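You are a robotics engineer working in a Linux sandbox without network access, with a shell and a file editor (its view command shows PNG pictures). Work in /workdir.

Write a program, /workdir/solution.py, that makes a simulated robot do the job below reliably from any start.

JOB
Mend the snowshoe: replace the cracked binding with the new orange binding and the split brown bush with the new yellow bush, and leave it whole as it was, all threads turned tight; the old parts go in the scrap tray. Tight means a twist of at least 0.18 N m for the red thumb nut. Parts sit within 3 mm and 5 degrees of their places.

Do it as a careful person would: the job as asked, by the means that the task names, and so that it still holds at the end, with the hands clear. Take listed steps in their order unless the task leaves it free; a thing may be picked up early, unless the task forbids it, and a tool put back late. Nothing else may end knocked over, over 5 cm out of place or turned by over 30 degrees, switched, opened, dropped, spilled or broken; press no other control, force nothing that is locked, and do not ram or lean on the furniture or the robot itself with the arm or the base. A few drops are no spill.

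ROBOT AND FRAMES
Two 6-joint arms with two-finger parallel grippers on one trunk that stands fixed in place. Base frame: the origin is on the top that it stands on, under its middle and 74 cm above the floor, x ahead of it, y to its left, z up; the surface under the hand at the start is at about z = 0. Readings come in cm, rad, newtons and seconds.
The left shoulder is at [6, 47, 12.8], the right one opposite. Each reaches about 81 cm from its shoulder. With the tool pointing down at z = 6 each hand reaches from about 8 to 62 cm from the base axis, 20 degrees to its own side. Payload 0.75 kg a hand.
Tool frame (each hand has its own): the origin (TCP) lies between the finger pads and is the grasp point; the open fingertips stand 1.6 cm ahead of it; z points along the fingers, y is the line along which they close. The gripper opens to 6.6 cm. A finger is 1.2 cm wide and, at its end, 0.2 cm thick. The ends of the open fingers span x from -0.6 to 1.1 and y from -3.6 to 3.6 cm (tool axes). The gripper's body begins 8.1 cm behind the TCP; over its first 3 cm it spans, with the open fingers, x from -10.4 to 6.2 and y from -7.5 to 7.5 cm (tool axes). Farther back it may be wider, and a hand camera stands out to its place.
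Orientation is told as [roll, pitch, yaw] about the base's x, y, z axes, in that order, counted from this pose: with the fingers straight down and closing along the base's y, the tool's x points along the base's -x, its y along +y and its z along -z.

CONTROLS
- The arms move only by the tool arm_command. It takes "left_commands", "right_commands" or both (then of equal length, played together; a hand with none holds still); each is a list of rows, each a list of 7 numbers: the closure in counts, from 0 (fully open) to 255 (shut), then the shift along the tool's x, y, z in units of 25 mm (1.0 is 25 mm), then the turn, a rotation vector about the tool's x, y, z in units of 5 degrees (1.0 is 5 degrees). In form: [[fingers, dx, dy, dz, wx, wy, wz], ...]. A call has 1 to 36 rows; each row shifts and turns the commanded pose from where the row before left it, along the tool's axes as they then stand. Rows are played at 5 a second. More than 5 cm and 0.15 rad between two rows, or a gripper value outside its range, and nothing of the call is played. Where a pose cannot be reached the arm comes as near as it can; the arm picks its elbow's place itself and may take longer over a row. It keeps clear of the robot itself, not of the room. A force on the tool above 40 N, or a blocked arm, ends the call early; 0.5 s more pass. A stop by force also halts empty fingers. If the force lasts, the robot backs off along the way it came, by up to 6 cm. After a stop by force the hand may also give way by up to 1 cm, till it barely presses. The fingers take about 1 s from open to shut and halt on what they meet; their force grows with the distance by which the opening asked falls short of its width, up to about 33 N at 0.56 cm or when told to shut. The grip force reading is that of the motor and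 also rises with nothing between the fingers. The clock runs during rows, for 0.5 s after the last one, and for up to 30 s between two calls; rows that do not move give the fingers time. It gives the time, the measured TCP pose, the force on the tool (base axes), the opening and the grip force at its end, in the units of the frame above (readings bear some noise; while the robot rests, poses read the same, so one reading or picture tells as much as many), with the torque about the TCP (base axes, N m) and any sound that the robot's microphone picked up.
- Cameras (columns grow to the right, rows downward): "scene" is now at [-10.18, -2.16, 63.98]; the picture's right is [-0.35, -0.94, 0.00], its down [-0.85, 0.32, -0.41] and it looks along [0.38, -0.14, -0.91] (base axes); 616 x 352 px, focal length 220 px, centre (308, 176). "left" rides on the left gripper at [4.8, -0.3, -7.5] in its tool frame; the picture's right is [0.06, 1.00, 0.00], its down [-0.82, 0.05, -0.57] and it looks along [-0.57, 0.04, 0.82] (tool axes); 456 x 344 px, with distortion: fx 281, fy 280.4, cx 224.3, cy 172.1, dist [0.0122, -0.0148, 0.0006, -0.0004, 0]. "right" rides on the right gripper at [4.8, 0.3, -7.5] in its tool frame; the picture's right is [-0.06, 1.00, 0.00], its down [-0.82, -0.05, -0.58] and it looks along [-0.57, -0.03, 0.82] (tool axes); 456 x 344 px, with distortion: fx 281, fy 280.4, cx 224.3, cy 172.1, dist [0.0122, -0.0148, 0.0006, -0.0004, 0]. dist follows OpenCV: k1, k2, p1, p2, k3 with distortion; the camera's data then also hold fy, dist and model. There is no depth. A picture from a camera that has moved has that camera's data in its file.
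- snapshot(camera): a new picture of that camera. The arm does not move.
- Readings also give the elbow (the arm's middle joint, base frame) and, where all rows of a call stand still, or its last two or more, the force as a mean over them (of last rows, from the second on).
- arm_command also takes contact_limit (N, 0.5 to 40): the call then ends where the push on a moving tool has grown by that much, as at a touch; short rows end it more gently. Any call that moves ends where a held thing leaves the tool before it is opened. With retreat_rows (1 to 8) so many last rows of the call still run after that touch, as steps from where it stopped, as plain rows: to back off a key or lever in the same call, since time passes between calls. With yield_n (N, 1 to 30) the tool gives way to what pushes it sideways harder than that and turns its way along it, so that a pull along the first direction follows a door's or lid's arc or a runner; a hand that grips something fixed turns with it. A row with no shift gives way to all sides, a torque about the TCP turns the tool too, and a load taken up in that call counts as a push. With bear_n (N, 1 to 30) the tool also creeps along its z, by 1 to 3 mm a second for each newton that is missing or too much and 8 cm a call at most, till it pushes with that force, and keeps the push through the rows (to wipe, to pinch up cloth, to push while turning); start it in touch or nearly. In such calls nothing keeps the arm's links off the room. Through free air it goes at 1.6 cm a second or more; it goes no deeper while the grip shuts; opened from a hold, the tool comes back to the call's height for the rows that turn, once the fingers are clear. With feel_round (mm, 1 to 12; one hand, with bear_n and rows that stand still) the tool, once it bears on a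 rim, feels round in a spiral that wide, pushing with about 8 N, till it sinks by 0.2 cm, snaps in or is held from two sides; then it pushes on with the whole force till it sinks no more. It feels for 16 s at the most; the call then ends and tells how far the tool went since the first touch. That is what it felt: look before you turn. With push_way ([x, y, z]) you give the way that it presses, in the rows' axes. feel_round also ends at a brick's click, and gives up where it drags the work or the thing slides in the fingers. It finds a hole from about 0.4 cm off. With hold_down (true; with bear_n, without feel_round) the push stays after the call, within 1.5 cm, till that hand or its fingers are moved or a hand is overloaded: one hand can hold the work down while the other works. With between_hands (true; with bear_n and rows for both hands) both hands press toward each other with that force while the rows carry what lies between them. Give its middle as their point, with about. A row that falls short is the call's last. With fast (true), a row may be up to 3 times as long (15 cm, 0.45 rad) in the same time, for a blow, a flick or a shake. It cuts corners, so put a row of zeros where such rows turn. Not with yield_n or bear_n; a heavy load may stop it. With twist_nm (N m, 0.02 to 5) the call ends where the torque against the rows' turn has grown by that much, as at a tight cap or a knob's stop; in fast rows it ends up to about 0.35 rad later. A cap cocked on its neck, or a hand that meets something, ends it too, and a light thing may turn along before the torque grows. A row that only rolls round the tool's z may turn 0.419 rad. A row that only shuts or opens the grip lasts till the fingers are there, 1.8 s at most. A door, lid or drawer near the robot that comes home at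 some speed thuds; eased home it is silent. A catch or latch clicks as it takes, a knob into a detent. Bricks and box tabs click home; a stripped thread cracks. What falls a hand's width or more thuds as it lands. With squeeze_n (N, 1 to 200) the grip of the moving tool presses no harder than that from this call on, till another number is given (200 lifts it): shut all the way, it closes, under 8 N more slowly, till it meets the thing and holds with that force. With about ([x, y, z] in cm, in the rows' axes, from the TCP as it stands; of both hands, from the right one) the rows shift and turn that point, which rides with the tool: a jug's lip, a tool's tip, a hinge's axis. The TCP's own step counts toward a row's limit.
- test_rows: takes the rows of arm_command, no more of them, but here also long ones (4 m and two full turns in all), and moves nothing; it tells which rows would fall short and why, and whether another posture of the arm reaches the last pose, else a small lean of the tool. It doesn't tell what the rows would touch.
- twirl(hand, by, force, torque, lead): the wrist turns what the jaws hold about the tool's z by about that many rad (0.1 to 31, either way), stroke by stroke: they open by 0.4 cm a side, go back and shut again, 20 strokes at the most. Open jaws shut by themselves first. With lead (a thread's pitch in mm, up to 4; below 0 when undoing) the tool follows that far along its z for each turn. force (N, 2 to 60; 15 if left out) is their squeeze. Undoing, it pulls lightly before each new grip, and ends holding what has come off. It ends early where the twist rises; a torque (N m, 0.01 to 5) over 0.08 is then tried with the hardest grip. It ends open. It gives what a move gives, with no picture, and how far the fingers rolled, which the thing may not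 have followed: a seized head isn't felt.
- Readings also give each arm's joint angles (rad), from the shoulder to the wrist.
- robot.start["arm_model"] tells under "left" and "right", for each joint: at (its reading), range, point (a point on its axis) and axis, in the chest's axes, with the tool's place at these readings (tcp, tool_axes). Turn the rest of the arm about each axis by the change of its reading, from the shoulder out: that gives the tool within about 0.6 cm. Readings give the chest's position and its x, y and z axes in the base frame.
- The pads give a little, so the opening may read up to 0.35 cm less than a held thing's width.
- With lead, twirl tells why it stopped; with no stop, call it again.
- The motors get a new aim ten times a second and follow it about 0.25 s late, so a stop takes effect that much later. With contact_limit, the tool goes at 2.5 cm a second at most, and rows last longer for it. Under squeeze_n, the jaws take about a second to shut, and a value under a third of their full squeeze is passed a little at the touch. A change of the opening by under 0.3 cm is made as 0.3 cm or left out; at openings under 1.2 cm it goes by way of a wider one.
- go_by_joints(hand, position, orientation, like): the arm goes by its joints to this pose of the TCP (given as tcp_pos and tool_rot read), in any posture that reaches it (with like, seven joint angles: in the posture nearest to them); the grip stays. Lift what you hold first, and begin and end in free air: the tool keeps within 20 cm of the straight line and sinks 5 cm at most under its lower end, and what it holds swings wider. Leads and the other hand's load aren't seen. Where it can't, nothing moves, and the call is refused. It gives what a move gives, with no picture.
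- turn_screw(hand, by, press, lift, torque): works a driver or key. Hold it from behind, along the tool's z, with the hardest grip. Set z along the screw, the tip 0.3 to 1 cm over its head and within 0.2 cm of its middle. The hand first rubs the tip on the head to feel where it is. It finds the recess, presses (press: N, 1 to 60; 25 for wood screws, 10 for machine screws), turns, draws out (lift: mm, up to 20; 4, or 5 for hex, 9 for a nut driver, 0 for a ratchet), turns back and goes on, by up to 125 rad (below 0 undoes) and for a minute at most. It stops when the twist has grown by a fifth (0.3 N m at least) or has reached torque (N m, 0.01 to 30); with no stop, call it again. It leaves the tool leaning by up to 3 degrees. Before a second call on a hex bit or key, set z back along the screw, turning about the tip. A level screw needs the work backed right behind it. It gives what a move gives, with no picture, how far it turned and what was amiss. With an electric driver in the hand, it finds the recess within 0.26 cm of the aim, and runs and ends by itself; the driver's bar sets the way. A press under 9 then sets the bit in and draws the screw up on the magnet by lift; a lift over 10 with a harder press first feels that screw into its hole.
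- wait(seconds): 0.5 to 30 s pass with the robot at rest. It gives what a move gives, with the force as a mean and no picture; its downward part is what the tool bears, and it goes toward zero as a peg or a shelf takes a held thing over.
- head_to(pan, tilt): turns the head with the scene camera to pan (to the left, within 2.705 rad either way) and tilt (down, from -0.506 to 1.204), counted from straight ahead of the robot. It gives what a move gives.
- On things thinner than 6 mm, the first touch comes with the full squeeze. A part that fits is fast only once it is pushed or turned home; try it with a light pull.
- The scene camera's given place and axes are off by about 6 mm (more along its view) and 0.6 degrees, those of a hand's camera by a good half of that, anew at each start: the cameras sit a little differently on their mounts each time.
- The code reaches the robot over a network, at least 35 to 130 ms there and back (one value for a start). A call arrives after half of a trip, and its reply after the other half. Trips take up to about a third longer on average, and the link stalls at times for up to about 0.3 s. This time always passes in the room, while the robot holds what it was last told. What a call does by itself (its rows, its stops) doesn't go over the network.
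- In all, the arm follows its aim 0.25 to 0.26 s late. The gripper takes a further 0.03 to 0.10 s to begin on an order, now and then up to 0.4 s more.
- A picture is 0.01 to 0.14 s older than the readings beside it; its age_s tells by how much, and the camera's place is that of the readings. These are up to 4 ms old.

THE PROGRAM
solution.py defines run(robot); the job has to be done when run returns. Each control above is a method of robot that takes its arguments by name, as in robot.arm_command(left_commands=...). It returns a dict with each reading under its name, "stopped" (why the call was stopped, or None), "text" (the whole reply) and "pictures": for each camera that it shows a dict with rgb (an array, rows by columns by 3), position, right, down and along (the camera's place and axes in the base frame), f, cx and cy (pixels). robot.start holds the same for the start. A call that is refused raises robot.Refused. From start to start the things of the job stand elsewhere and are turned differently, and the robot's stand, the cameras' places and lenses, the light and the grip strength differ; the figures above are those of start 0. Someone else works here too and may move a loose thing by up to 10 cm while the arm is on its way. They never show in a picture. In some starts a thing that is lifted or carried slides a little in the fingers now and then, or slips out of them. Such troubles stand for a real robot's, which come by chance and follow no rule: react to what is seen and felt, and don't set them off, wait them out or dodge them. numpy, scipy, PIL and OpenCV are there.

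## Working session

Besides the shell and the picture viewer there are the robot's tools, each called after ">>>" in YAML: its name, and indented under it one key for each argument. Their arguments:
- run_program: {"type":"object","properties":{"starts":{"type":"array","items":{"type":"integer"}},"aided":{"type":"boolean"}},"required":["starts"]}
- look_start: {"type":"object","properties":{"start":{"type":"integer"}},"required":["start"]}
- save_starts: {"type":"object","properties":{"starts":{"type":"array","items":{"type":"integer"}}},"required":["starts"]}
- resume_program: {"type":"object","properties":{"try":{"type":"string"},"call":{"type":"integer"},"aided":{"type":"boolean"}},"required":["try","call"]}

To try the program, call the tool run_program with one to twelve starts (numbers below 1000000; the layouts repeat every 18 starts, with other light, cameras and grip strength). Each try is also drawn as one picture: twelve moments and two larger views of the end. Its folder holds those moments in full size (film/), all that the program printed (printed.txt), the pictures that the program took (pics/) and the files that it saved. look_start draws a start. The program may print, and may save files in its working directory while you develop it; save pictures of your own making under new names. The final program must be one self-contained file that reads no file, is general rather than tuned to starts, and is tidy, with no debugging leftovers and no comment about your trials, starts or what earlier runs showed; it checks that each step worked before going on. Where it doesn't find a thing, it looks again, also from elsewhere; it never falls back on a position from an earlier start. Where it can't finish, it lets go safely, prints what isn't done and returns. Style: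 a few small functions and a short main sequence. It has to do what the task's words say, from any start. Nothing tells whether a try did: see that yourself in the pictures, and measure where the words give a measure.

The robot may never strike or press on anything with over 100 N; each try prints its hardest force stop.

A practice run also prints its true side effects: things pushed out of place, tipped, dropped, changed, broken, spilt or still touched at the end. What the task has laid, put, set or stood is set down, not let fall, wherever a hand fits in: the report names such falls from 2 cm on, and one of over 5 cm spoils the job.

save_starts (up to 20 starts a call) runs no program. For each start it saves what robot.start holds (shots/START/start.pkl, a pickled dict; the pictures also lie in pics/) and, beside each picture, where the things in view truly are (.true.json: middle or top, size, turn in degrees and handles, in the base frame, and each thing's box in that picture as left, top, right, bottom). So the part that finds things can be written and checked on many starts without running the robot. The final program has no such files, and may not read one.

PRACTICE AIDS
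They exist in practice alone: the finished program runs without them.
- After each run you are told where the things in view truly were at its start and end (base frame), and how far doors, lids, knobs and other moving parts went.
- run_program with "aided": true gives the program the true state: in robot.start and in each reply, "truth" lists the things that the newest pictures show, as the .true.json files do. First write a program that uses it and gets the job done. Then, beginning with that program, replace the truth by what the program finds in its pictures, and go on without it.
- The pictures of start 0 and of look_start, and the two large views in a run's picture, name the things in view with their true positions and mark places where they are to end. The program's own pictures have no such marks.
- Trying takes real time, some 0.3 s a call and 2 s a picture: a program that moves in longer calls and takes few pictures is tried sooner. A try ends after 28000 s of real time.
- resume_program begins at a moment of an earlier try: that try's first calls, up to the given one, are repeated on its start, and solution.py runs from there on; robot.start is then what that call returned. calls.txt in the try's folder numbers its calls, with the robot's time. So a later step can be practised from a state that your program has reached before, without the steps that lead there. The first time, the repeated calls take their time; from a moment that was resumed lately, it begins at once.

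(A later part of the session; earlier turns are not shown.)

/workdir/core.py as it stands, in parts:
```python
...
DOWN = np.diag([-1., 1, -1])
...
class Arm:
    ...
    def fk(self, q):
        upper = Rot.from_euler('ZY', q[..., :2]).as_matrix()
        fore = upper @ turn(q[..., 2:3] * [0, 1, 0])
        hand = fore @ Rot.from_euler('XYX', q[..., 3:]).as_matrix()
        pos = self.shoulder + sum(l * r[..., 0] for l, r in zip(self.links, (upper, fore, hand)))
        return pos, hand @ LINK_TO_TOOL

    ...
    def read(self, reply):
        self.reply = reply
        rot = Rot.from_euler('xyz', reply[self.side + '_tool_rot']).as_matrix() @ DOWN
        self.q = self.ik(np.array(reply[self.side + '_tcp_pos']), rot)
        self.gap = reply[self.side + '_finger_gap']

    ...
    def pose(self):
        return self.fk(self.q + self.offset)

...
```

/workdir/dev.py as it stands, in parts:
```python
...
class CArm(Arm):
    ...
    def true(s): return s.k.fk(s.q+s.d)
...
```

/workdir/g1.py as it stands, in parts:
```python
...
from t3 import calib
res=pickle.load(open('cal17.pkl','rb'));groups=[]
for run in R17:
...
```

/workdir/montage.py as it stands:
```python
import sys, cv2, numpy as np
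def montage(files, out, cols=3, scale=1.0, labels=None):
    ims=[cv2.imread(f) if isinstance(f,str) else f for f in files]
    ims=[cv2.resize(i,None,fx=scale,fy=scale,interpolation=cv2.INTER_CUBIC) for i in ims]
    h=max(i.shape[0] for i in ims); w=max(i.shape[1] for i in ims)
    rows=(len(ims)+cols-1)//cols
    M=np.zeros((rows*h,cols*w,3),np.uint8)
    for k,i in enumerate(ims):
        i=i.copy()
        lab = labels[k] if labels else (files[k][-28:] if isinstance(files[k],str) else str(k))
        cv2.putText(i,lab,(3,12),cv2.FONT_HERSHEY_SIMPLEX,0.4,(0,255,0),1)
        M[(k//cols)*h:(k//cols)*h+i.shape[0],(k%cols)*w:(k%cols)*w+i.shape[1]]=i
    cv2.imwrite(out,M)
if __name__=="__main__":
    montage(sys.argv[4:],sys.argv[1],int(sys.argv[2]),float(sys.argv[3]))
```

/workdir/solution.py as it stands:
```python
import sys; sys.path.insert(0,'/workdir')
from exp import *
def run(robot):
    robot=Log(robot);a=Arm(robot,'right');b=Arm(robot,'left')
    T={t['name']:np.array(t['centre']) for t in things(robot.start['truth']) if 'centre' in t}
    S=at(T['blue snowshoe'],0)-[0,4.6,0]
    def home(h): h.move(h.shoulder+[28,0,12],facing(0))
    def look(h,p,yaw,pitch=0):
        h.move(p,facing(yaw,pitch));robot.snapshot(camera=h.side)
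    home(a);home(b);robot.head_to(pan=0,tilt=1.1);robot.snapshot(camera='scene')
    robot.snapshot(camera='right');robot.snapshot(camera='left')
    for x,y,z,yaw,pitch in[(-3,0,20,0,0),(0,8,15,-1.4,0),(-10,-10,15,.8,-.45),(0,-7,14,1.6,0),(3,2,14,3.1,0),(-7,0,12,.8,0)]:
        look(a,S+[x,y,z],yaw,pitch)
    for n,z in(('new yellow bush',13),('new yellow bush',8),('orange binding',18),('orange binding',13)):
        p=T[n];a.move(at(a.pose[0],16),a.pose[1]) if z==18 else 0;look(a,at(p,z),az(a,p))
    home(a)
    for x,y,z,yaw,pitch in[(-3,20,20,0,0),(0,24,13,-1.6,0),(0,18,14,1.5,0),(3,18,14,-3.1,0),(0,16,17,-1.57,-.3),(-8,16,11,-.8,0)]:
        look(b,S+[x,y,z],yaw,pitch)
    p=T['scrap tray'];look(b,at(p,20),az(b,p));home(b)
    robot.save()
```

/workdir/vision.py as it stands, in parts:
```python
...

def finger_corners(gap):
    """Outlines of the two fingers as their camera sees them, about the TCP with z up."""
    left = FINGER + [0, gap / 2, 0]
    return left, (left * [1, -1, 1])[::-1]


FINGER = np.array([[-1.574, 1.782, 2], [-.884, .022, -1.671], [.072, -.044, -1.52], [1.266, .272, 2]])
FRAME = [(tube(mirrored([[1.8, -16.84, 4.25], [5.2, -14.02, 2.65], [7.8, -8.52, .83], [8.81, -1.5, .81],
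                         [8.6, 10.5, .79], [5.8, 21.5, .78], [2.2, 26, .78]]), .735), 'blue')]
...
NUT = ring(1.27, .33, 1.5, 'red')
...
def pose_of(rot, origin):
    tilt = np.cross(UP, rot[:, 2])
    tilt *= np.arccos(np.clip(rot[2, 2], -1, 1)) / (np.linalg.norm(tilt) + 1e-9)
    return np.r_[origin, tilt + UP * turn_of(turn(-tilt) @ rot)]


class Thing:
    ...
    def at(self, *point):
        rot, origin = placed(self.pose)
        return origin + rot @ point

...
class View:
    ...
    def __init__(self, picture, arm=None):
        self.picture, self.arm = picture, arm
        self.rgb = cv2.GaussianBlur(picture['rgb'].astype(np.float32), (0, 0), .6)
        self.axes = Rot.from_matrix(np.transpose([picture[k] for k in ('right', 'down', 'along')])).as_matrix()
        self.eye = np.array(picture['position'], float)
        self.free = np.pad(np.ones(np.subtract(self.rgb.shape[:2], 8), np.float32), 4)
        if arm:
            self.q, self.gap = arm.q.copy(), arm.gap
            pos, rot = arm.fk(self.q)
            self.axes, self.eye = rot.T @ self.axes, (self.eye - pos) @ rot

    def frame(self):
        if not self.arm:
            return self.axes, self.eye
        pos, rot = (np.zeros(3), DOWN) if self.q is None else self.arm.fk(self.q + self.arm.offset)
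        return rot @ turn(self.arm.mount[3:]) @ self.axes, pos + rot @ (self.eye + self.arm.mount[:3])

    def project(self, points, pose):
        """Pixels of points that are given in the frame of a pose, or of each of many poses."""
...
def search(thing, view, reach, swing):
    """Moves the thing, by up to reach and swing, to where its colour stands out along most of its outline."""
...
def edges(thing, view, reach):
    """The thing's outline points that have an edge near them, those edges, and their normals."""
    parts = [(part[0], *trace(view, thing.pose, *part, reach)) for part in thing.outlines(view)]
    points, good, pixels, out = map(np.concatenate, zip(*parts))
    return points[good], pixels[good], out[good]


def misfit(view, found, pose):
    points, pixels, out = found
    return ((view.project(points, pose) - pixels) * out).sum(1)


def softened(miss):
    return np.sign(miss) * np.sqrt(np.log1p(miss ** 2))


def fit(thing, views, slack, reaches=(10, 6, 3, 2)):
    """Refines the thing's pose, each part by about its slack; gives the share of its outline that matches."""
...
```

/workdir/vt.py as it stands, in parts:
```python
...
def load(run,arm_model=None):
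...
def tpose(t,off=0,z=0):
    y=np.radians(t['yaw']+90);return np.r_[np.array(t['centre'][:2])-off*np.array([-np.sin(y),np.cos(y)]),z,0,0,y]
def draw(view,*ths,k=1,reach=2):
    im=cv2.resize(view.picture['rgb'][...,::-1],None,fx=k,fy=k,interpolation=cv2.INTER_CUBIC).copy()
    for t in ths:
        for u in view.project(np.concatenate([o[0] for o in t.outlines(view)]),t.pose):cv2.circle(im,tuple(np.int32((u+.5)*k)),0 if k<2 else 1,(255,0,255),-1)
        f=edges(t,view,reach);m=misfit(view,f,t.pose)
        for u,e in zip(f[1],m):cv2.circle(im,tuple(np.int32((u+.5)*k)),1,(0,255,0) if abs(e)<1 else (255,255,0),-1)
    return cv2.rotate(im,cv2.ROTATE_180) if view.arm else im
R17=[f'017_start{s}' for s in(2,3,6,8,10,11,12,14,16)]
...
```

View /workdir/start0/pics/000_scene.png

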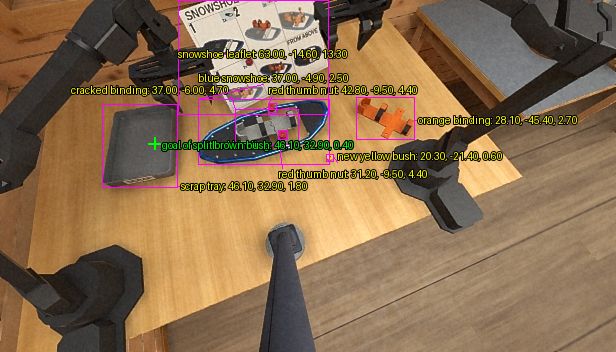

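```bash
cd /workdir && ls runs | tr '\n' ' '; echo; for r in 011 013 014; do ls runs/${r}_start4/pics | tr '\n' ' '; echo; done; python3 - <<'P'
import pickle,json,glob,numpy as np
for s in range(18):
    T={}
    for f in glob.glob(f'shots/{s}/pics/*.true.json')+glob.glob(f'shots/{s}/*.true.json'):
        d=json.load(open(f));d=d if isinstance(d,list) else d['things']
        for t in d:
            if 'centre' in t:T[t['name']]=t
    g=lambda n:(f"{T[n]['centre'][0]:.0f},{T[n]['centre'][1]:.0f},{T[n]['yaw']:.0f}" if n in T else '-')
    c=np.array(T['blue snowshoe']['centre'][:2])-[0,4.6] if 'blue snowshoe' in T else np.zeros(2)
    r=lambda p,sh:np.linalg.norm(c+p-sh)
    print(s,'shoe',c.round(1),'far %.1f buckle %.1f toe %.1f| L near %.0f'%(r([5.8,0],[6,-47]),r([0,5.2],[6,-47]),r([0,-4.75],[6,-47]),r([-5.8,0],[6,47])),'bush',g('new yellow bush'),'or',g('orange binding'),'tray',g('scrap tray'),'leaf',g('snowshoe leaflet'))
P
```

```text
002_start0 003_start0 004_start0 005_start22 005_start4 005_start7 006_start4 007_start4 008_start4 009_start4 010_start22 010_start4 011_start4 012_start4 013_start4 014_start4 015_start4 016_start22 016_start4 016_start40 017_start1 017_start10 017_start11 017_start12 017_start14 017_start16 017_start2 017_start3 017_start6 017_start8 
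000_left.json 000_left.png 000_right.json 000_right.png 000_scene.json 000_scene.png 005_right.json 005_right.png 068_right.json 068_right.png 074_right.json 074_right.png 078_right.json 078_right.png 085_right.json 085_right.png 087_right.json 087_right.png 089_right.json 089_right.png 091_right.json 091_right.png 094_right.json 094_right.png 099_right.json 099_right.png 104_right.json 104_right.png 160_right.json 160_right.png 167_right.json 167_right.png 172_right.json 172_right.png 178_right.json 178_right.png 180_right.json 180_right.png 182_right.json 182_right.png 184_right.json 184_right.png 186_right.json 186_right.png 192_right.json 192_right.png 
241_right.json 241_right.png 243_left.json 243_left.png 246_right.json 246_right.png 254_right.json 254_right.png 261_left.json 261_left.png 263_right.json 263_right.png 264_left.json 264_left.png 266_right.json 266_right.png 267_left.json 267_left.png 269_right.json 269_right.png 270_left.json 270_left.png 272_right.json 272_right.png 273_left.json 273_left.png 275_right.json 275_right.png 276_left.json 276_left.png 279_right.json 279_right.png 280_left.json 280_left.png 284_right.json 284_right.png 303_right.json 303_right.png 311_right.json 311_right.png 318_right.json 318_right.png 319_left.json 319_left.png 321_right.json 321_right.png 322_left.json 322_left.png 325_right.json 325_right.png 326_left.json 326_left.png 328_right.json 328_right.png 329_left.json 329_left.png 332_right.json 332_right.png 335_right.json 335_right.png 351_right.json 351_right.png 359_right.json 359_right.png 361_right.json 361_right.png 362_left.json 362_left.png 364_right.json 364_right.png 365_left.json 365_left.png 367_right.json 367_right.png 368_left.json 368_left.png 370_right.json 370_right.png 371_left.json 371_left.png 375_right.json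 375_right.png 
377_right.json 377_right.png 382_right.json 382_right.png 384_right.json 384_right.png 390_right.json 390_right.png 400_right.json 400_right.png 406_right.json 406_right.png 411_right.json 411_right.png 416_right.json 416_right.png 426_right.json 426_right.png 432_right.json 432_right.png 438_right.json 438_right.png 447_right.json 447_right.png 452_right.json 452_right.png 462_right.json 462_right.png 471_right.json 471_right.png 479_right.json 479_right.png 485_right.json 485_right.png 492_right.json 492_right.png 502_right.json 502_right.png 511_right.json 511_right.png 518_right.json 518_right.png 528_right.json 528_right.png 
0 shoe [37.  -9.5] far 52.5 buckle 52.8 toe 45.1| L near 62 bush 20,-21,-33 or 28,-45,-144 tray 46,33,-98 leaf 63,-15,-76
1 shoe [0. 0.] far 47.0 buckle 52.5 toe 42.7| L near 48 bush 46,-18,-11 or 36,-58,6 tray 34,23,-100 leaf -
2 shoe [ 37.  -19.5] far 45.9 buckle 45.1 toe 38.5| L near 71 bush 22,-25,-171 or 26,-58,-52 tray 31,22,-83 leaf 64,-15,-95
3 shoe [32.   5.5] far 61.4 buckle 63.3 toe 54.4| L near 46 bush 45,-4,21 or 16,-28,68 tray 44,48,-92 leaf 61,4,-92
4 shoe [32.  -4.5] far 53.1 buckle 54.3 toe 45.8| L near 55 bush 15,-24,57 or 37,-38,-79 tray 33,40,-104 leaf 58,4,-90
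5 shoe [37.  -9.5] far 52.5 buckle 52.8 toe 45.1| L near 62 bush 20,-10,-170 or 30,-41,22 tray 36,32,-82 leaf 66,6,-93
6 shoe [ 37.  -19.5] far 45.9 buckle 45.1 toe 38.5| L near 71 bush 11,-30,-154 or 40,-53,40 tray 34,23,-94 leaf -
7 shoe [37.   0.5] far 60.1 buckle 61.1 toe 52.8| L near 53 bush 14,-14,-123 or 40,-33,41 tray 33,39,-89 leaf 67,3,-94
8 shoe [ 32.  -14.5] far 45.5 buckle 45.8 toe 38.0| L near 65 bush 14,-15,54 or 28,-48,-71 tray 32,30,-97 leaf 62,-7,-86
9 shoe [ 32.  -14.5] far 45.5 buckle 45.8 toe 38.0| L near 65 bush 17,-24,-115 or 31,-47,175 tray 35,29,-88 leaf 64,-2,-88
10 shoe [37.   0.5] far 60.1 buckle 61.1 toe 52.8| L near 53 bush 16,-12,-88 or 23,-32,-169 tray 36,43,-94 leaf 66,0,-100
11 shoe [ 37.  -14.5] far 49.1 buckle 48.8 toe 41.6| L near 66 bush 21,-20,171 or 52,-44,5 tray 37,26,-87 leaf 66,-5,-87
12 shoe [ 37.  -14.5] far 49.1 buckle 48.8 toe 41.6| L near 66 bush 24,-13,52 or 57,-48,61 tray 34,28,-87 leaf 68,2,-91
13 shoe [ 37.  -14.5] far 49.1 buckle 48.8 toe 41.6| L near 66 bush 18,-35,121 or 54,-45,4 tray 42,29,-71 leaf 69,-10,-88
14 shoe [37.   0.5] far 60.1 buckle 61.1 toe 52.8| L near 53 bush 19,-3,76 or 26,-32,-5 tray 39,44,-102 leaf 62,6,-92
15 shoe [37.  -9.5] far 52.5 buckle 52.8 toe 45.1| L near 62 bush 14,-19,-56 or 35,-42,159 tray 32,30,-90 leaf 61,-11,-90
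16 shoe [ 37.  -14.5] far 49.1 buckle 48.8 toe 41.6| L near 66 bush 19,-35,154 or 34,-46,66 tray 24,26,-89 leaf -
17 shoe [ 32.  -19.5] far 42.0 buckle 41.8 toe 34.5| L near 70 bush 11,-19,-137 or 45,-52,-83 tray 36,24,-81 leaf 60,-11,-77
```

```bash
cd /workdir && python3 - <<'P'
import cv2
from montage import montage
fs=['013_start4/pics/241_right','013_start4/pics/243_left','013_start4/pics/303_right','013_start4/pics/311_right','013_start4/pics/318_right','014_start4/pics/382_right','014_start4/pics/390_right','011_start4/pics/085_right','011_start4/pics/178_right']
montage([cv2.rotate(cv2.imread(f'runs/{f}.png'),cv2.ROTATE_180) for f in fs],'v/a.png',3,1,[f[-14:] for f in fs])
P
```

```text
(no output)
```

View /workdir/v/a.png

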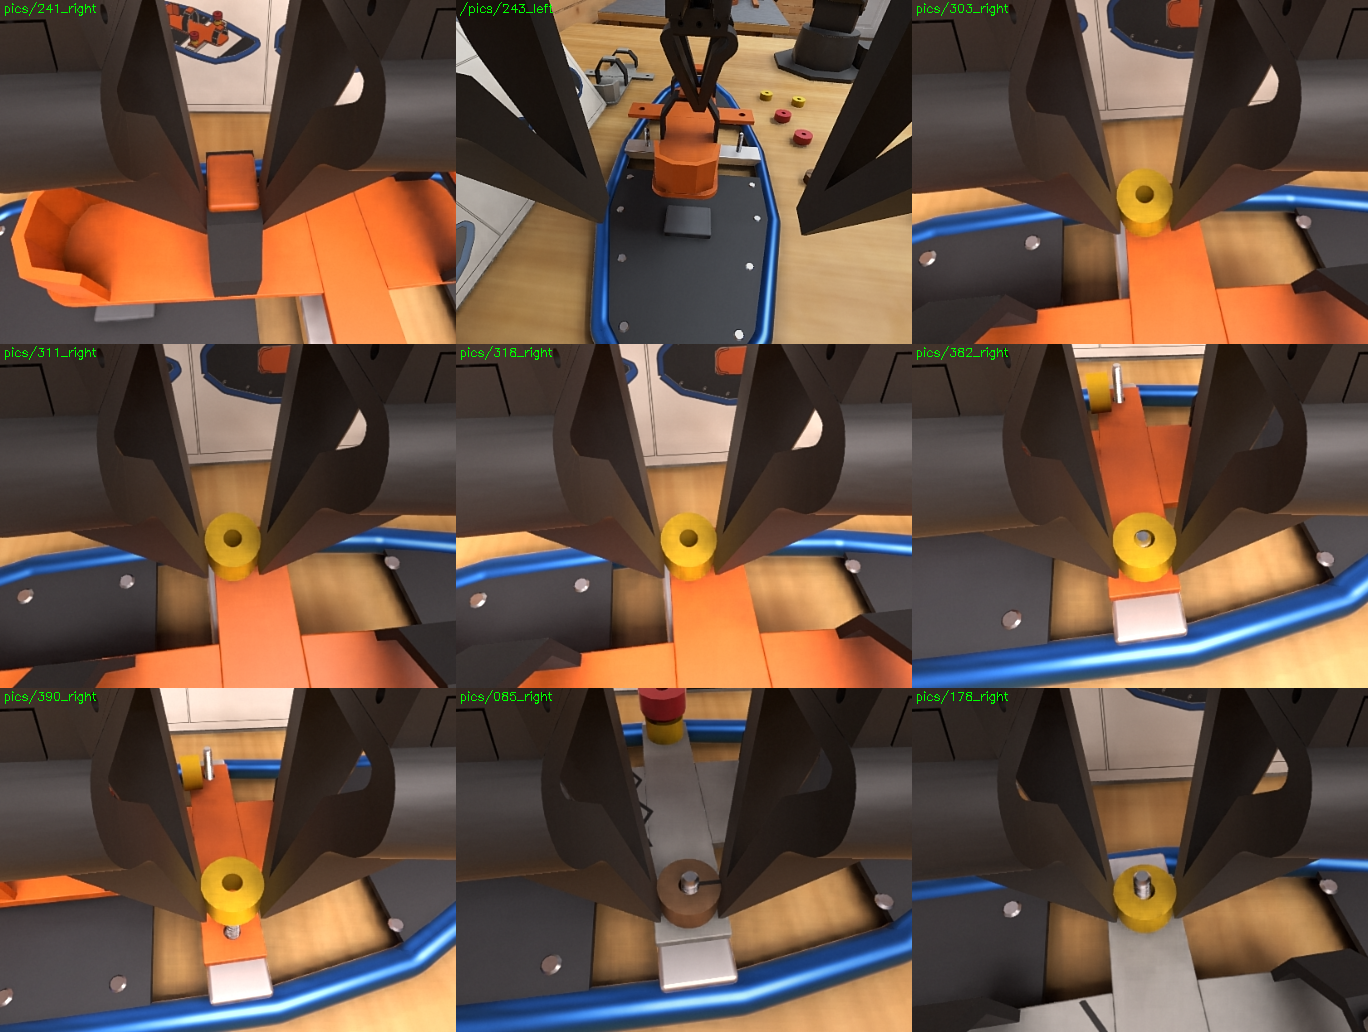

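```bash
cd /workdir && ls runs/014_start4 runs/016_start4 | grep -v png | tr '\n' ' '; cat runs/014_start4/solution.py 2>/dev/null | head -60; grep -v '^      T' runs/014_start4/printed.txt | cut -c1-170 | tail -62 | head -48; grep -h '|' runs/01[3-6]_start4/printed.txt | sed 's/|[0-9]* //' | cut -c1-260 | sort | uniq -c | sort -rn | head; python3 -c "
import pickle
s=pickle.load(open('/workdir/shots/0/start.pkl','rb'));print(s['arm_model']['right']['range'])"
```

```text
runs/014_start4: calls.txt film log.pkl pics printed.txt solution.py  runs/016_start4: calls.txt film log.pkl pics printed.txt solution.py import sys; sys.path.insert(0,'/workdir')
from exp import *
def search(a,depth,radius,roll,turns=2,n=16):
    q=a.q.copy();path=[]
    sink=a.steer([0,0,-depth],(3,4,1))
    way=np.array([0,1,0,0,0,0.]);base=q+a.lead(q,way);aims=[base]
    for f in np.linspace(0,1,3)[1:]:aims.append(base+sink*f)
    for i in range(1,n+1):
        w=2*np.pi*turns*i/n;r=radius*min(1,1.5*i/n)
        aims.append(base+sink+a.steer([r*np.cos(w),r*np.sin(w)])+np.eye(6)[5]*roll*np.arcsin(np.sin(2*np.pi*i/n))/(np.pi/2))
    aims.append(base+sink)
    a.play(aims,1)
def run(robot):
    robot,(a,b)=resume(robot,'013_start4','bushes');a.trim=np.zeros((2,6))
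    N=np.array([26.7,-4.7,0]);R=facing(0)
    a.move(at(N,7),R);land(a,N,4.45,R);a.jaws(255);show(a,'grip');z0=a.pose[0][2];tip=z0+2.2
    lift(a,z0+1.2,.4);truth(a,'new yellow','shoe');ref=a.pose[0].copy()
    for name,off in[(n,o) for n in('plain','roll','spiral','both') for o in([0,0],[.15,0],[0,.2],[-.2,-.15],[.3,0])]:
        lift(a,tip+1.,.5);t=truth(a,'shoe')[0]['centre']
        p=ref+[*off,0];a.move(at(p,tip+.3),R,.4);a.centre(p);s=a.pose[0].copy()
        d=s[2]-tip+.3
        search(a,d,.35*(name in('spiral','both')),.45*(name in('roll','both')),n=16 if name!='plain' else 1)
        e=a.pose[0].copy();show(a,'   ')
        print('RESULT',name,off,'start',np.round(10*(s-at(ref,tip)),1),'end',np.round(10*(e-at(ref,tip)),1))
        if e[2]<tip-.12:
            a.move(at(e,tip-1),R,.4,learn=False);show(a,'   in?');
            if a.pose[0][2]<tip-.5: ref=.5*ref+.5*a.pose[0];print('IN')
    robot.save()
 up #352 t=505.0 p=[26.53 -4.86  7.22] tilt=[ 1.5 -0.6] q5=1.19 e=[ -2. -36. -19.   3.  12.  -7.] Fz=-10.1 Tz=-0.01 gap=1.97 ff=32.4 err=[-1.3 -0.8 -2. ]
    #357 t=510.7 p=[26.52 -4.72  6.42] tilt=[ 0.8 -1. ] q5=1.19 e=[-0.  7.  1.  6. -3. -5.] Fz=4.3 Tz=0.03 gap=1.97 ff=33.1 
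RESULT plain [0, 0.2] start [-0.4  1.9  2.3] end [0.2 1.6 0. ]
 up #358 t=512.2 p=[26.5  -4.73  7.17] tilt=[ 0.9 -1.1] q5=1.19 e=[ -1. -40. -14.   5.  12.  -5.] Fz=-10.3 Tz=0.01 gap=1.97 ff=32.8 err=[-0.2 -0.1 -2.5]
    #362 t=516.7 p=[26.39 -5.02  6.39] tilt=[ 0.9 -0.1] q5=1.18 e=[ 0.  8. -2.  6.  4. -3.] Fz=2.5 Tz=-0.01 gap=1.97 ff=33.4 
RESULT plain [-0.2, -0.15] start [-1.9 -1.8  0.2] end [-1.1 -1.3 -0.3]
 up #363 t=518.5 p=[26.38 -4.98  7.27] tilt=[ 1.  -0.4] q5=1.19 e=[ -1. -42.  -5.   6.   2.  -6.] Fz=-8.7 Tz=-0.01 gap=1.97 ff=32.7 err=[-0.1  0.4 -1.4]
    #367 t=523.0 p=[26.79 -4.88  6.44] tilt=[ 0.5 -0.4] q5=1.17 e=[-1.  9. -2.  5. -0. -5.] Fz=4.4 Tz=0.01 gap=1.97 ff=32.6 
RESULT plain [0.3, 0] start [3.2 0.  2.9] end [2.9 0.1 0.2]
 up #368 t=524.5 p=[26.65 -4.96  7.17] tilt=[ 0.3 -0.7] q5=1.17 e=[ -1. -40. -13.   2.   4.  -3.] Fz=-9.9 Tz=-0.02 gap=1.97 ff=33.1 err=[-1.4 -0.8 -2.5]
    #375 t=535.5 p=[26.46 -4.86  6.01] tilt=[ 0.4 -0.6] q5=1.17 e=[-2. -2.  1.  6. -3. -1.] Fz=4.4 Tz=0.0 gap=1.97 ff=33.1 
RESULT roll [0, 0] start [0.2 0.4 1.2] end [-0.3  0.2 -4. ]
   in? #376 t=537.1 p=[26.4  -4.97  5.31] tilt=[0.1 0.1] q5=1.18 e=[-3.  5. -5.  9.  7. -2.] Fz=4.9 Tz=0.11 gap=1.97 ff=33.2 
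IN
 up #377 t=539.3 p=[26.36 -5.01  7.25] tilt=[-0.1 -0.2] q5=1.18 e=[ -0. -42.  -8.   3.   1.  -1.] Fz=-10.2 Tz=-0.02 gap=1.97 ff=33.3 err=[-0.4 -0.4 -1.7]
    #381 t=546.8 p=[26.43 -4.89  5.96] tilt=[ 0.2 -0.5] q5=1.17 e=[-3. -2. -2.  4.  0. -2.] Fz=3.3 Tz=0.03 gap=1.94 ff=32.9 
RESULT roll [0.15, 0] start [1.4 0.4 0.8] end [-0.1  0.4 -4.5]
   in? #382 t=548.4 p=[26.38 -4.83  5.4 ] tilt=[-0.  -0.2] q5=1.18 e=[-4. -2. 11.  9. -6.  1.] Fz=7.5 Tz=0.11 gap=1.94 ff=32.9 
IN
 up #383 t=550.5 p=[26.34 -4.79  7.2 ] tilt=[-0.1 -0.5] q5=1.18 e=[ -1. -44.  -5.   4.   2.  -4.] Fz=-9.1 Tz=-0.08 gap=1.94 ff=32.7 err=[-0.4  0.3 -2.2]
    #387 t=558.0 p=[26.49 -4.61  6.42] tilt=[ 0.2 -0.2] q5=1.18 e=[ 0.  7. -0.  5.  1.  1.] Fz=6.5 Tz=0.02 gap=1.94 ff=33.3 
RESULT roll [0, 0.2] start [0.1 2.2 2.8] end [0.7 2.6 0. ]
 up #388 t=559.6 p=[26.45 -4.57  7.26] tilt=[ 0.  -0.5] q5=1.18 e=[ -1. -44.  -4.   3.  -0.  -1.] Fz=-10.3 Tz=-0.03 gap=1.94 ff=33.4 err=[-0.4  0.5 -1.5]
    #395 t=570.5 p=[26.2  -5.01  5.96] tilt=[-0.  -0.6] q5=1.18 e=[-0. -4.  1.  3. -2.  2.] Fz=0.2 Tz=0.02 gap=1.94 ff=33.2 
RESULT roll [-0.2, -0.15] start [-1.9 -1.3  2.3] end [-2.2 -1.4 -4.5]
   in? #396 t=572.1 p=[26.2  -4.95  5.39] tilt=[-0.2  0.2] q5=1.17 e=[-1.  0.  6.  3.  1. -0.] Fz=5.9 Tz=0.05 gap=1.94 ff=33.6 
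IN
 up #397 t=574.2 p=[26.13 -4.98  7.25] tilt=[-0.5 -0. ] q5=1.17 e=[  0. -41.  -8.   1.   2.  -3.] Fz=-9.8 Tz=0.02 gap=1.94 ff=32.7 err=[-0.7 -0.3 -1.7]
    #401 t=581.8 p=[26.55 -4.86  6.43] tilt=[ 0.2 -0.1] q5=1.16 e=[-2.  8. -2.  6.  1.  1.] Fz=8.9 Tz=0.07 gap=1.94 ff=32.9 
RESULT roll [0.3, 0] start [3.  0.2 4.7] end [2.5 0.5 0.2]
 up #402 t=583.3 p=[26.5  -4.86  7.18] tilt=[ 0.  -0.4] q5=1.16 e=[ -1. -44.  -7.   2.   2.  -2.] Fz=-10.9 Tz=0.04 gap=1.94 ff=33.3 err=[-0.5  0.1 -2.3]
    #409 t=594.5 p=[26.16 -4.84  5.93] tilt=[ 0.3 -0.9] q5=1.19 e=[-3. -2. -2.  5.  4. -1.] Fz=1.3 Tz=-0.01 gap=1.94 ff=33.5 
RESULT spiral [0, 0] start [-0.3  0.3  2.6] end [-1.5  0.8 -4.8]
   in? #410 t=596.0 p=[26.15 -4.85  5.44] tilt=[-0.3 -0.2] q5=1.18 e=[ -1. -20.  11.   5.  -8.  -1.] Fz=2.7 Tz=0.01 gap=1.94 ff=32.9 
IN
 up #411 t=598.0 p=[26.07 -4.93  7.29] tilt=[-0.5 -0.3] q5=1.18 e=[  0. -38. -12.   1.   5.  -2.] Fz=-9.6 Tz=0.02 gap=1.94 ff=33.2 err=[-0.8 -0.8 -1.3]
    #419 t=610.4 p=[26.29 -4.78  6.42] tilt=[0.8 0. ] q5=1.17 e=[-4.  8. -1.  6.  2.  0.] Fz=11.0 Tz=0.14 gap=1.94 ff=33.0 
RESULT spiral [0.15, 0] start [1.6 0.1 0.9] end [0.6 1.  0.1]
 up #420 t=611.9 p=[26.25 -4.79  7.25] tilt=[ 0.8 -0.1] q5=1.18 e=[ -1. -40. -10.   4.   6.  -2.] Fz=-10.2 Tz=0.0 gap=1.94 ff=33.2 err=[-0.4 -0.1 -1.7]
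    #426 t=621.8 p=[26.18 -4.65  6.42] tilt=[ 0.3 -0.1] q5=1.18 e=[-3.  9. -3.  9.  0. -1.] Fz=9.4 Tz=0.13 gap=1.94 ff=32.5 
RESULT spiral [0, 0.2] start [0.  2.4 2.1] end [-0.5  2.3  0.1]
 up #427 t=623.3 p=[26.04 -4.79  7.07] tilt=[ 0.  -0.3] q5=1.18 e=[ -1. -39. -18.   2.  10.  -3.] Fz=-10.0 Tz=-0.01 gap=1.94 ff=33.0 err=[-1.4 -1.3 -3.4]
    #432 t=632.0 p=[25.97 -5.05  6.42] tilt=[ 0.4 -0.6] q5=1.18 e=[-2.  7.  1.  8. -5. -0.] Fz=9.8 Tz=0.13 gap=1.94 ff=32.6 
RESULT spiral [-0.2, -0.15] start [-2.4 -1.4  2.3] end [-2.6 -1.7  0. ]
 up #433 t=633.5 p=[25.87 -5.19  7.17] tilt=[ 0.1 -0.8] q5=1.18 e=[  1. -38. -16.   1.   7.   0.] Fz=-8.8 Tz=0.02 gap=1.94 ff=32.5 err=[-1.  -1.4 -2.5]
    #439 t=643.5 p=[26.49 -4.8   6.43] tilt=[ 0.8 -0.1] q5=1.17 e=[-4.  8. -0.  9.  2. -3.] Fz=14.3 Tz=0.06 gap=1.94 ff=33.2 
RESULT spiral [0.3, 0] start [ 2.9 -0.1  1.6] end [2.6 0.8 0.2]
 up #440 t=645.1 p=[26.4  -4.92  7.28] tilt=[ 0.7 -0.3] q5=1.17 e=[ -1. -37. -13.   3.   4.  -1.] Fz=-9.8 Tz=0.02 gap=1.94 ff=33.1 err=[-1.  -1.1 -1.4]
[[-3.05433, 3.05433], [-1.81514, 1.22173], [0.0, 0.0], [0.03491, 3.10669], [-3.05433, 3.05433], [-1.8326, 2.19911], [-3.05433, 3.05433]]
```

```bash
cd /workdir && cat runs/015_start4/solution.py | head -50; cat runs/016_start4/solution.py | head -50; python3 - <<'P'
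import pickle,glob
seen=set()
for f in glob.glob('runs/*/log.pkl'):
    try: log=pickle.load(open(f,'rb'))
    except Exception as e: continue
    for n,k,r in log[1:]:
        if r.get('stopped') or 'now the measured' in r.get('text',''):
            ls=[l for l in r['text'].split('\n') if not l.startswith(('time_s','left_','right_','chest','head','left joints','right joints'))]
            key=(n,str(r.get('stopped'))[:25])
            if key not in seen: seen.add(key);print(f,n,r.get('stopped'),'||',ls)
P
```

```text
import sys; sys.path.insert(0,'/workdir')
from exp import *
def steps(a,by,n,stop=9):
    for i in range(n):
        a.roll(a.aim[5]+by,rest=2);r=a.reply
        print(f"   q5={a.q[5]:.3f} e5={1000*(a.aim-a.q)[5]:.0f} Tz={r['right_ft_torque'][2]} z={a.pose[0][2]:.2f} Fz={r['right_contact_force'][2]} gap={a.gap}")
        if abs(a.aim-a.q)[5]>stop:break
def run(robot):
    robot=Log(robot);a=Arm(robot,'right');a.offset=np.array([36,7,-19,-77,2,-56])*1e-3
    nuts=sorted([np.array(t['centre']) for t in things(robot.start['truth']) if t['name']=='red thumb nut'],key=lambda p:p[0])
    for p,press in zip(nuts,(0,.4)):
        R=facing(az(a,p));over(a,p,11,R);p=np.array(near(truth(a,'nut','shoe'),p)['centre'])
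        a.jaws(100);land(a,p,5.55,R);a.jaws(255);show(a,'grip');print('free');steps(a,-.02,8);steps(a,-.1,8);truth(a,'nut','shoe')
        if press:
            q=a.q.copy();a.play([a.aim+a.steer([0,0,-press],(3,4,1))]);show(a,'press')
        print('tighten');steps(a,.1,6);steps(a,.04,25,.07);truth(a,'nut','shoe');steps(a,.1,5,.09);truth(a,'nut','shoe')
        print('back');steps(a,-.03,12);truth(a,'nut','shoe')
        a.jaws(100);lift(a,11)
    robot.save()
import sys; sys.path.insert(0,'/workdir')
from exp import *
def steps(a,by,n,stop=9):
    for i in range(n):
        a.roll(a.aim[5]+by,rest=2);r=a.reply
        print(f"   q5={a.q[5]:.3f} e={np.round(1000*(a.aim-a.q))} Tz={r['right_ft_torque'][2]} p={a.pose[0]} Fz={r['right_contact_force'][2]} gap={a.gap}")
        if abs(a.aim-a.q)[5]>stop:break
def run(robot):
    robot=Log(robot);a=Arm(robot,'right');a.offset=np.array([36,7,-19,-77,2,-56])*1e-3
    nuts=sorted([np.array(t['centre']) for t in things(robot.start['truth']) if t['name']=='red thumb nut'],key=lambda p:p[0])
    for p,press in zip(nuts,(.015,.015)):
        R=facing(az(a,p));over(a,p,11,R);p=np.array(near(truth(a,'nut','shoe'),p)['centre'])
        a.jaws(100);land(a,p,5.6,R);a.jaws(255);show(a,'grip')
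        aim=a.aim.copy();aim[1]=a.q[1]+a.lead(a.q,np.ones(6))[1]+press;a.play([aim],3);show(a,'press')
        print('free');steps(a,-.1,6);truth(a,'nut','shoe')
        print('tighten');steps(a,.1,7);truth(a,'nut','shoe')
        for k in range(4):steps(a,.07,2);truth(a,'nut','shoe')
        a.roll(a.q[5]);aim=a.aim.copy();aim[1]=a.q[1]+a.lead(a.q,np.zeros(6))[1];a.play([aim],3);show(a,'unpress')
        a.jaws(100);show(a,'open');lift(a,11);truth(a,'nut','shoe')
    robot.save()
runs/006_start4/log.pkl twirl the force on the tool changed by as much as was asked; the commanded pose is now the measured one || ['stopped: the force on the tool changed by as much as was asked; the commanded pose is now the measured one', 'fingers rolled: -0.209', 'strokes: 1']
runs/006_start4/log.pkl twirl the arm has no room for the strokes || ['fingers rolled: -0.942', 'strokes: 3', 'stopped: the arm has no room for the strokes']
runs/009_start4/log.pkl arm_command stopped in row 15 (right hand): the torque grew by the amount asked; the commanded pose is now the measured one || ['stopped in row 15 (right hand): the torque grew by the amount asked; the commanded pose is now the measured one']
```

```bash
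cd /workdir && python3 - <<'P'
import re
s=open('vision.py').read()
s=s.replace('''            self.q, self.gap = arm.q.copy(), arm.gap
            pos, rot = arm.fk(self.q)
            self.axes, self.eye = rot.T @ self.axes, (self.eye - pos) @ rot
''','''            self.q = arm.q.copy()
            pos, rot = arm.fk(self.q)
            self.axes, self.eye = rot.T @ self.axes, (self.eye - pos) @ rot
            self.mask_fingers()

    def mask_fingers(self):
        pos, rot = self.arm.pose
        for side in (1, -1):
            corners = self.project((FINGER + [0, self.arm.gap / 2, 0]) * [1, side, 1], pose_of(rot @ DOWN, pos))
            corners[[0, 3]] += 20 * (corners[[0, 3]] - corners[[1, 2]])
            cv2.fillPoly(self.free, [np.int32(corners)], 0)
            cv2.polylines(self.free, [np.int32(corners)], False, 0, 5)
''')
s=s.replace("pos, rot = (np.zeros(3), DOWN) if self.q is None else self.arm.fk(self.q + self.arm.offset)","pos, rot = self.arm.fk(self.q + self.arm.offset)")
a=s.index('def finger_corners');b=s.index('FINGER = ')
s=s[:a]+s[b:]
s+='''

def adjust(arm, shoe, start, seen):
    """Finds the joint offsets, the camera's seat and the snowshoe's place that explain all the edges seen."""
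    def misses(x):
        arm.offset, arm.mount = .04 * x[:6], [.4, .4, .4, .006, .006, 0] * x[6:12]
        shoe.pose = start + [1, 1, 0, 0, 0, .02] * x[12:]
        return np.r_[np.concatenate([softened(misfit(*part, shoe.pose) / 1.5) for part in seen]), x]
    x = np.r_[arm.offset / .04, np.zeros(12)]
    misses(least_squares(misses, x, max_nfev=25).x)
    return np.median(np.concatenate([abs(misfit(*part, shoe.pose)) for part in seen]))
'''
open('vision.py','w').write(s)
P
cat > t5.py <<'P'
from vt import *
res={};ims=[]
for run in R17:
    A,V,T=load(run);t0=time.time()
    shoe=Thing('shoe',FRAME,[35,-5,0,0,0,0]);search(shoe,V[0],25,.5);start=shoe.pose.copy();out=[]
    for side,vs in(('right',V[3:9]),('left',V[13:19])):
        a=A[side];seen=[];shoe.pose=start.copy()
        for v in vs:
            p=Thing('',FRAME,shoe.pose);search(p,v,*((3,.1) if seen else (6,.2)))
            if fit(p,[v],[1,1,2,.06,.06,.05])>.04:
                seen.append((v,edges(p,v,2)));m=adjust(a,shoe,start,seen)
        res[run,side]=(a.offset.copy(),a.mount.copy(),shoe.pose.copy())
        o=f'{side} n={len(seen)} m={m:.2f} d={(shoe.pose-tpose(T["blue snowshoe"],4.6))[[0,1,5]]}'
        if side=='right':
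            for x in(-5.8,5.8):
                n=Thing('',NUT,np.r_[shoe.at(x,0,3.7),0,0,0]);s=fit(n,[vs[i] for i in(0,1,3,4,5)],[.3,.3,.3,0,0,0],(6,3,2));o+=f' nut {s:.2f} {np.round(10*(n.pose[:3]-shoe.at(x,0,3.7)),1)}'
        out.append(o)
    print(run[4:],' | '.join(out),f'{time.time()-t0:.0f}s')
pickle.dump(res,open('cal17.pkl','wb'))
P
python3 t5.py
```

```text
start2 right n=6 m=0.20 d=[-0.69 -0.39 -0.01] nut 0.64 [0.2 0.7 0.5] nut 0.57 [0.3 0.4 0.3] | left n=6 m=0.23 d=[0.05 0.12 0.01] 2s
start3 right n=6 m=0.17 d=[-0.16  0.64  0.02] nut 0.67 [ 0.1 -0.4  0.5] nut 0.65 [ 0.  -0.8  0.4] | left n=6 m=0.14 d=[ 0.    0.03 -0.  ] 2s
start6 right n=6 m=0.19 d=[0.55 0.39 0.01] nut 0.75 [-0.1  0.6  0.7] nut 0.52 [-0.3  0.4  0.7] | left n=6 m=0.22 d=[-0.31 -0.29 -0.01] 2s
start8 right n=6 m=0.20 d=[0.24 0.83 0.02] nut 0.72 [-0.3  0.5  0.5] nut 0.41 [-0.4  0.2  1. ] | left n=6 m=0.19 d=[ 0.07 -0.25 -0.  ] 2s
start10 right n=6 m=0.15 d=[-0.23 -0.02  0.  ] nut 0.48 [ 0.1 -0.1  0. ] nut 0.62 [ 0.1 -0.2  0.2] | left n=6 m=0.11 d=[0.12 0.27 0.  ] 2s
start11 right n=6 m=0.12 d=[0.04 0.05 0.  ] nut 0.73 [-0.1 -0.3 -0. ] nut 0.56 [-0.2  0.2  0.4] | left n=6 m=0.12 d=[ 0.22 -0.25 -0.01] 2s
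start12 right n=6 m=0.22 d=[ 0.57 -0.34 -0.  ] nut 0.48 [0.3 1.3 1. ] nut 0.64 [ 0.8 -0.1  0.1] | left n=6 m=0.25 d=[-0.23 -0.19 -0.  ] 2s
start14 right n=6 m=0.15 d=[-0.03 -0.38 -0.01] nut 0.48 [-0.2  0.2  0.4] nut 0.60 [-0.1  0.2  0.1] | left n=6 m=0.12 d=[0.43 0.03 0.  ] 2s
start16 right n=6 m=0.22 d=[-0.19 -0.53 -0.01] nut 0.63 [0.3 1.3 0.7] nut 0.64 [ 0.7  0.5 -0. ] | left n=6 m=0.13 d=[0.6  0.9  0.02] 2s
```

```bash
cd /workdir && cat > t6.py <<'P'
from vt import *
res=pickle.load(open('cal17.pkl','rb'));ims=[]
for run in R17:
    A,V,T=load(run);a=A['right'];a.offset,a.mount,p=res[run,'right'];o=''
    for i in (3,4,6,7,8):
        v=V[i];sh=Thing('',FRAME,p);s=fit(sh,[v],[.3,.3,.05,.003,.003,.02],(3,2));o+=f' |{i} {s:.2f} '+str(np.round(10*(sh.pose-p)[[0,1,5]]*[1,1,5.8]).astype(int)*0+np.round(10*(sh.pose-p)[[0,1,5]]*[1,1,5.8],1))
        ns=[]
        for x in(-5.8,5.8):
            n=Thing('',NUT,np.r_[sh.at(x,0,3.7),0,0,0]);s=fit(n,[v],[.3,.3,.001,0,0,0],(4,2));ns.append(n)
            o+=str(np.round(10*(n.pose[:2]-Thing('',FRAME,p).at(x,0,0)[:2]),1)) if s>.4 else '[-]'
        if run[9:] in('12','16') and i in(3,6,8):ims.append(draw(v,sh,*ns,k=1.5))
    print(run[9:],o.replace('  ',' ').replace('[ ','['))
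montage(ims,'v/a.png',3,1)
P
python3 t6.py
```

```text
2  |3 0.19 [0. 0.1 0. ][0.4 0.6][0.8 0.2] |4 0.26 [0. 0.2 0.2][-1.4 -0.1][0.3 -0.5] |6 0.40 [-0.1 -0.1 -0.1][-0.2 1.7][0.5 0.6] |7 0.12 [-0.9 -0.1 -0.6][-0.  0.8][0.3 0.7] |8 0.26 [0.  0. -0.1][0.4 0.5][-]
3  |3 0.19 [-0.1 -0.5 0. ][0.2 -0.7][0.1 -0.9] |4 0.27 [0.2 0.8 0.1][-0.4 -1.1][0.4 -1.3] |6 0.40 [0. -0.3 0. ][-0.1 -0. ][0.1 -0.3] |7 0.21 [-0.4 0.3 -0.1][-0.2 -0.6][0.1 -0.8] |8 0.25 [-0.1 0.6 -0.1][0.2 -0.1][-]
6  |3 0.21 [-0.1 0.3 -0.1][-0.  0.5][0. 0.2] |4 0.26 [0.2 0.7 0.2][-0.7 0.3][0.1 -0.5] |6 0.36 [-0.2 0.1 -0.2][0. 1.1][0.2 0.7] |7 0.08 [0. -1.2 0.1][-0.8 0.8][-0.5 0.6] |8 0.25 [-0.1 0.6 -0.2][0.2 0.6][-]
8  |3 0.28 [-0.1 0.7 0. ][-0.1 0.6][1. 0.4] |4 0.24 [-0.1 -0.4 0.1][-0.7 0.4][-0.1 -0.3] |6 0.37 [-0.1 0.4 -0.2][-0.4 1.1][0.1 0.9] |7 0.06 [-0.6 -0.8 -0.1][-0.9 1.1][-] |8 0.26 [0. -0.2 0. ][-0.3 0.1][-]
10  |3 0.17 [-0.1 0.3 0.1][-][0.3 0.2] |4 0.25 [0. -0.3 0. ][-][1.2 -1.2] |6 0.38 [-0.1 -0.2 -0.1][-0.2 0. ][-0.1 -0. ] |7 0.17 [0.3 -0.6 0.1][0.5 -0.3][0.2 -0.2] |8 0.25 [0.  0.3 -0.1][0.2 -0.1][-]
11  |3 0.20 [0. 0.1 0. ][0.1 -0.5][0.2 -0.4] |4 0.25 [-0.1 -0.1 0. ][-0.7 -0.1][-0.1 -0.2] |6 0.38 [-0.1 -0.2 0. ][-0.4 0. ][-0.2 0.3] |7 0.10 [0.3 -0.9 0.1][0.2 0.2][-0.2 0.2] |8 0.26 [0. -0.3 -0.1][-0.1 -0.5][-]
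12  |3 0.21 [0.1 -0.3 0. ][-][0.5 0.5] |4 0.23 [0. -0.1 0.1][-0.1 -0.2][0.9 -0.4] |6 0.38 [-0.1 -0.1 -0.1][0.3 1.2][0.6 -0. ] |7 0.11 [0.2 -1.3 0. ][0.2 0.1][0.8 -0.2] |8 0.25 [-0.1 1.2 0. ][0.4 1.7][-]
14  |3 0.20 [-0.2 0.4 0. ][-][-0.3 0.3] |4 0.27 [-0.1 0.3 -0.1][-][-0.1 0.2] |6 0.37 [-0.1 0.3 -0.1][0.1 0.5][0. 0.4] |7 0.16 [0.4 -0.6 0.1][0. 1.7][-0.  1.7] |8 0.24 [0. 0.4 0. ][-0.1 0. ][-0.2 -0.1]
16  |3 0.18 [0.1 -0.1 0. ][-][0.6 0.7] |4 0.28 [0. 0.3 0.2][-][0.6 0.3] |6 0.38 [-0.2 0.3 -0.2][0.2 1.7][0.6 0.3] |7 0.10 [0.3 -0.3 0.5][-0.5 0.7][0.6 0.4] |8 0.24 [-0.1 0.7 0. ][0.4 1.4][-]
```

View /workdir/v/a.png

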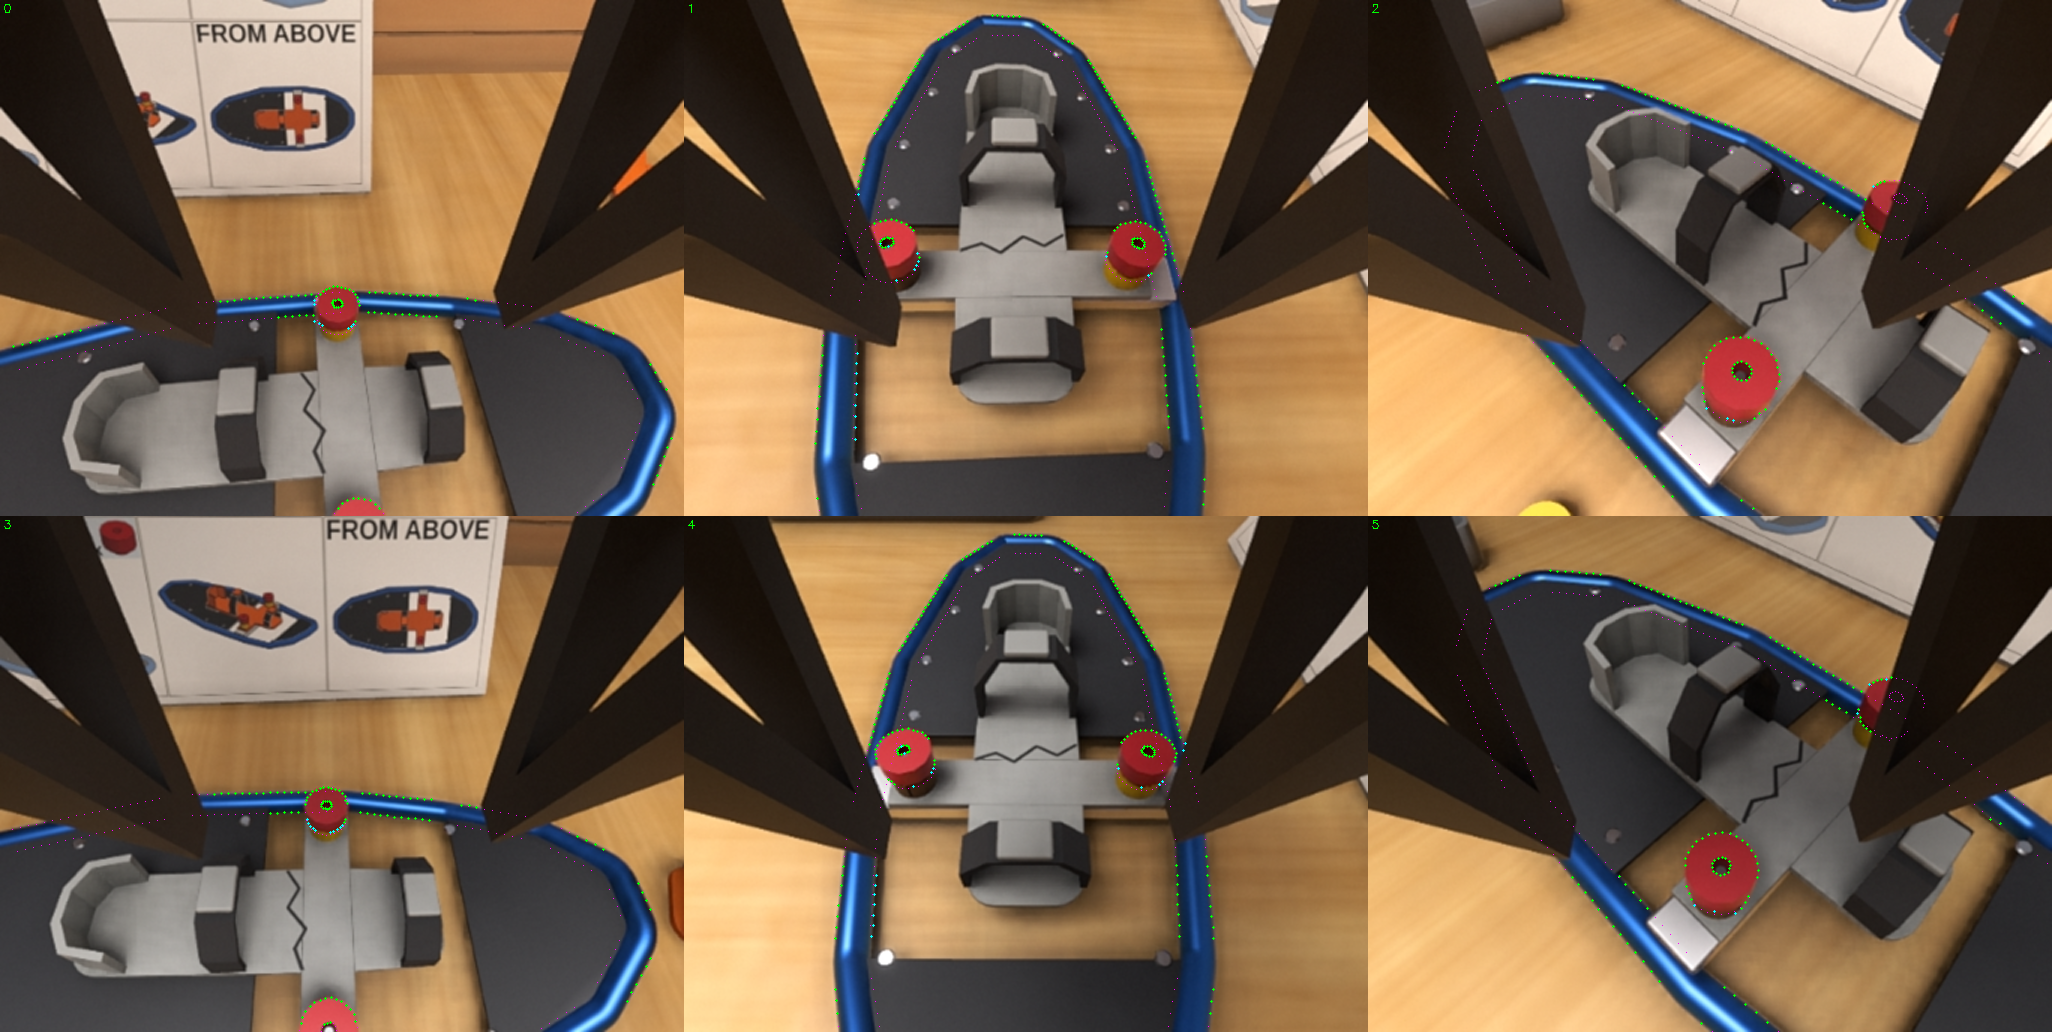

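```bash
cd /workdir && python3 - <<'P'
import cv2,glob
from montage import montage
def g(f,box,k):
    im=cv2.rotate(cv2.imread(f),cv2.ROTATE_180);x,y,w,h=box;return cv2.resize(im[y:y+h,x:x+w],None,fx=k,fy=k,interpolation=cv2.INTER_CUBIC)
print([f[-13:] for f in sorted(glob.glob('runs/012_start4/pics/*.png'))])
fs=sorted(glob.glob('runs/012_start4/pics/*right.png'))[1:]
montage([cv2.rotate(cv2.imread(f),cv2.ROTATE_180) for f in fs+['runs/013_start4/pics/'+n+'_right.png' for n in('284','332','335','375')]][-12:],'v/a.png',4,1,[f[-14:] for f in fs+list('abcd')][-12:])
P
```

```text
['196_right.png', '205_right.png', '207_right.png', '209_right.png', '211_right.png', '213_right.png', '219_right.png', '222_right.png', '224_right.png', '227_right.png', '229_right.png', '234_right.png', '236_right.png', '238_right.png', '241_right.png']
```

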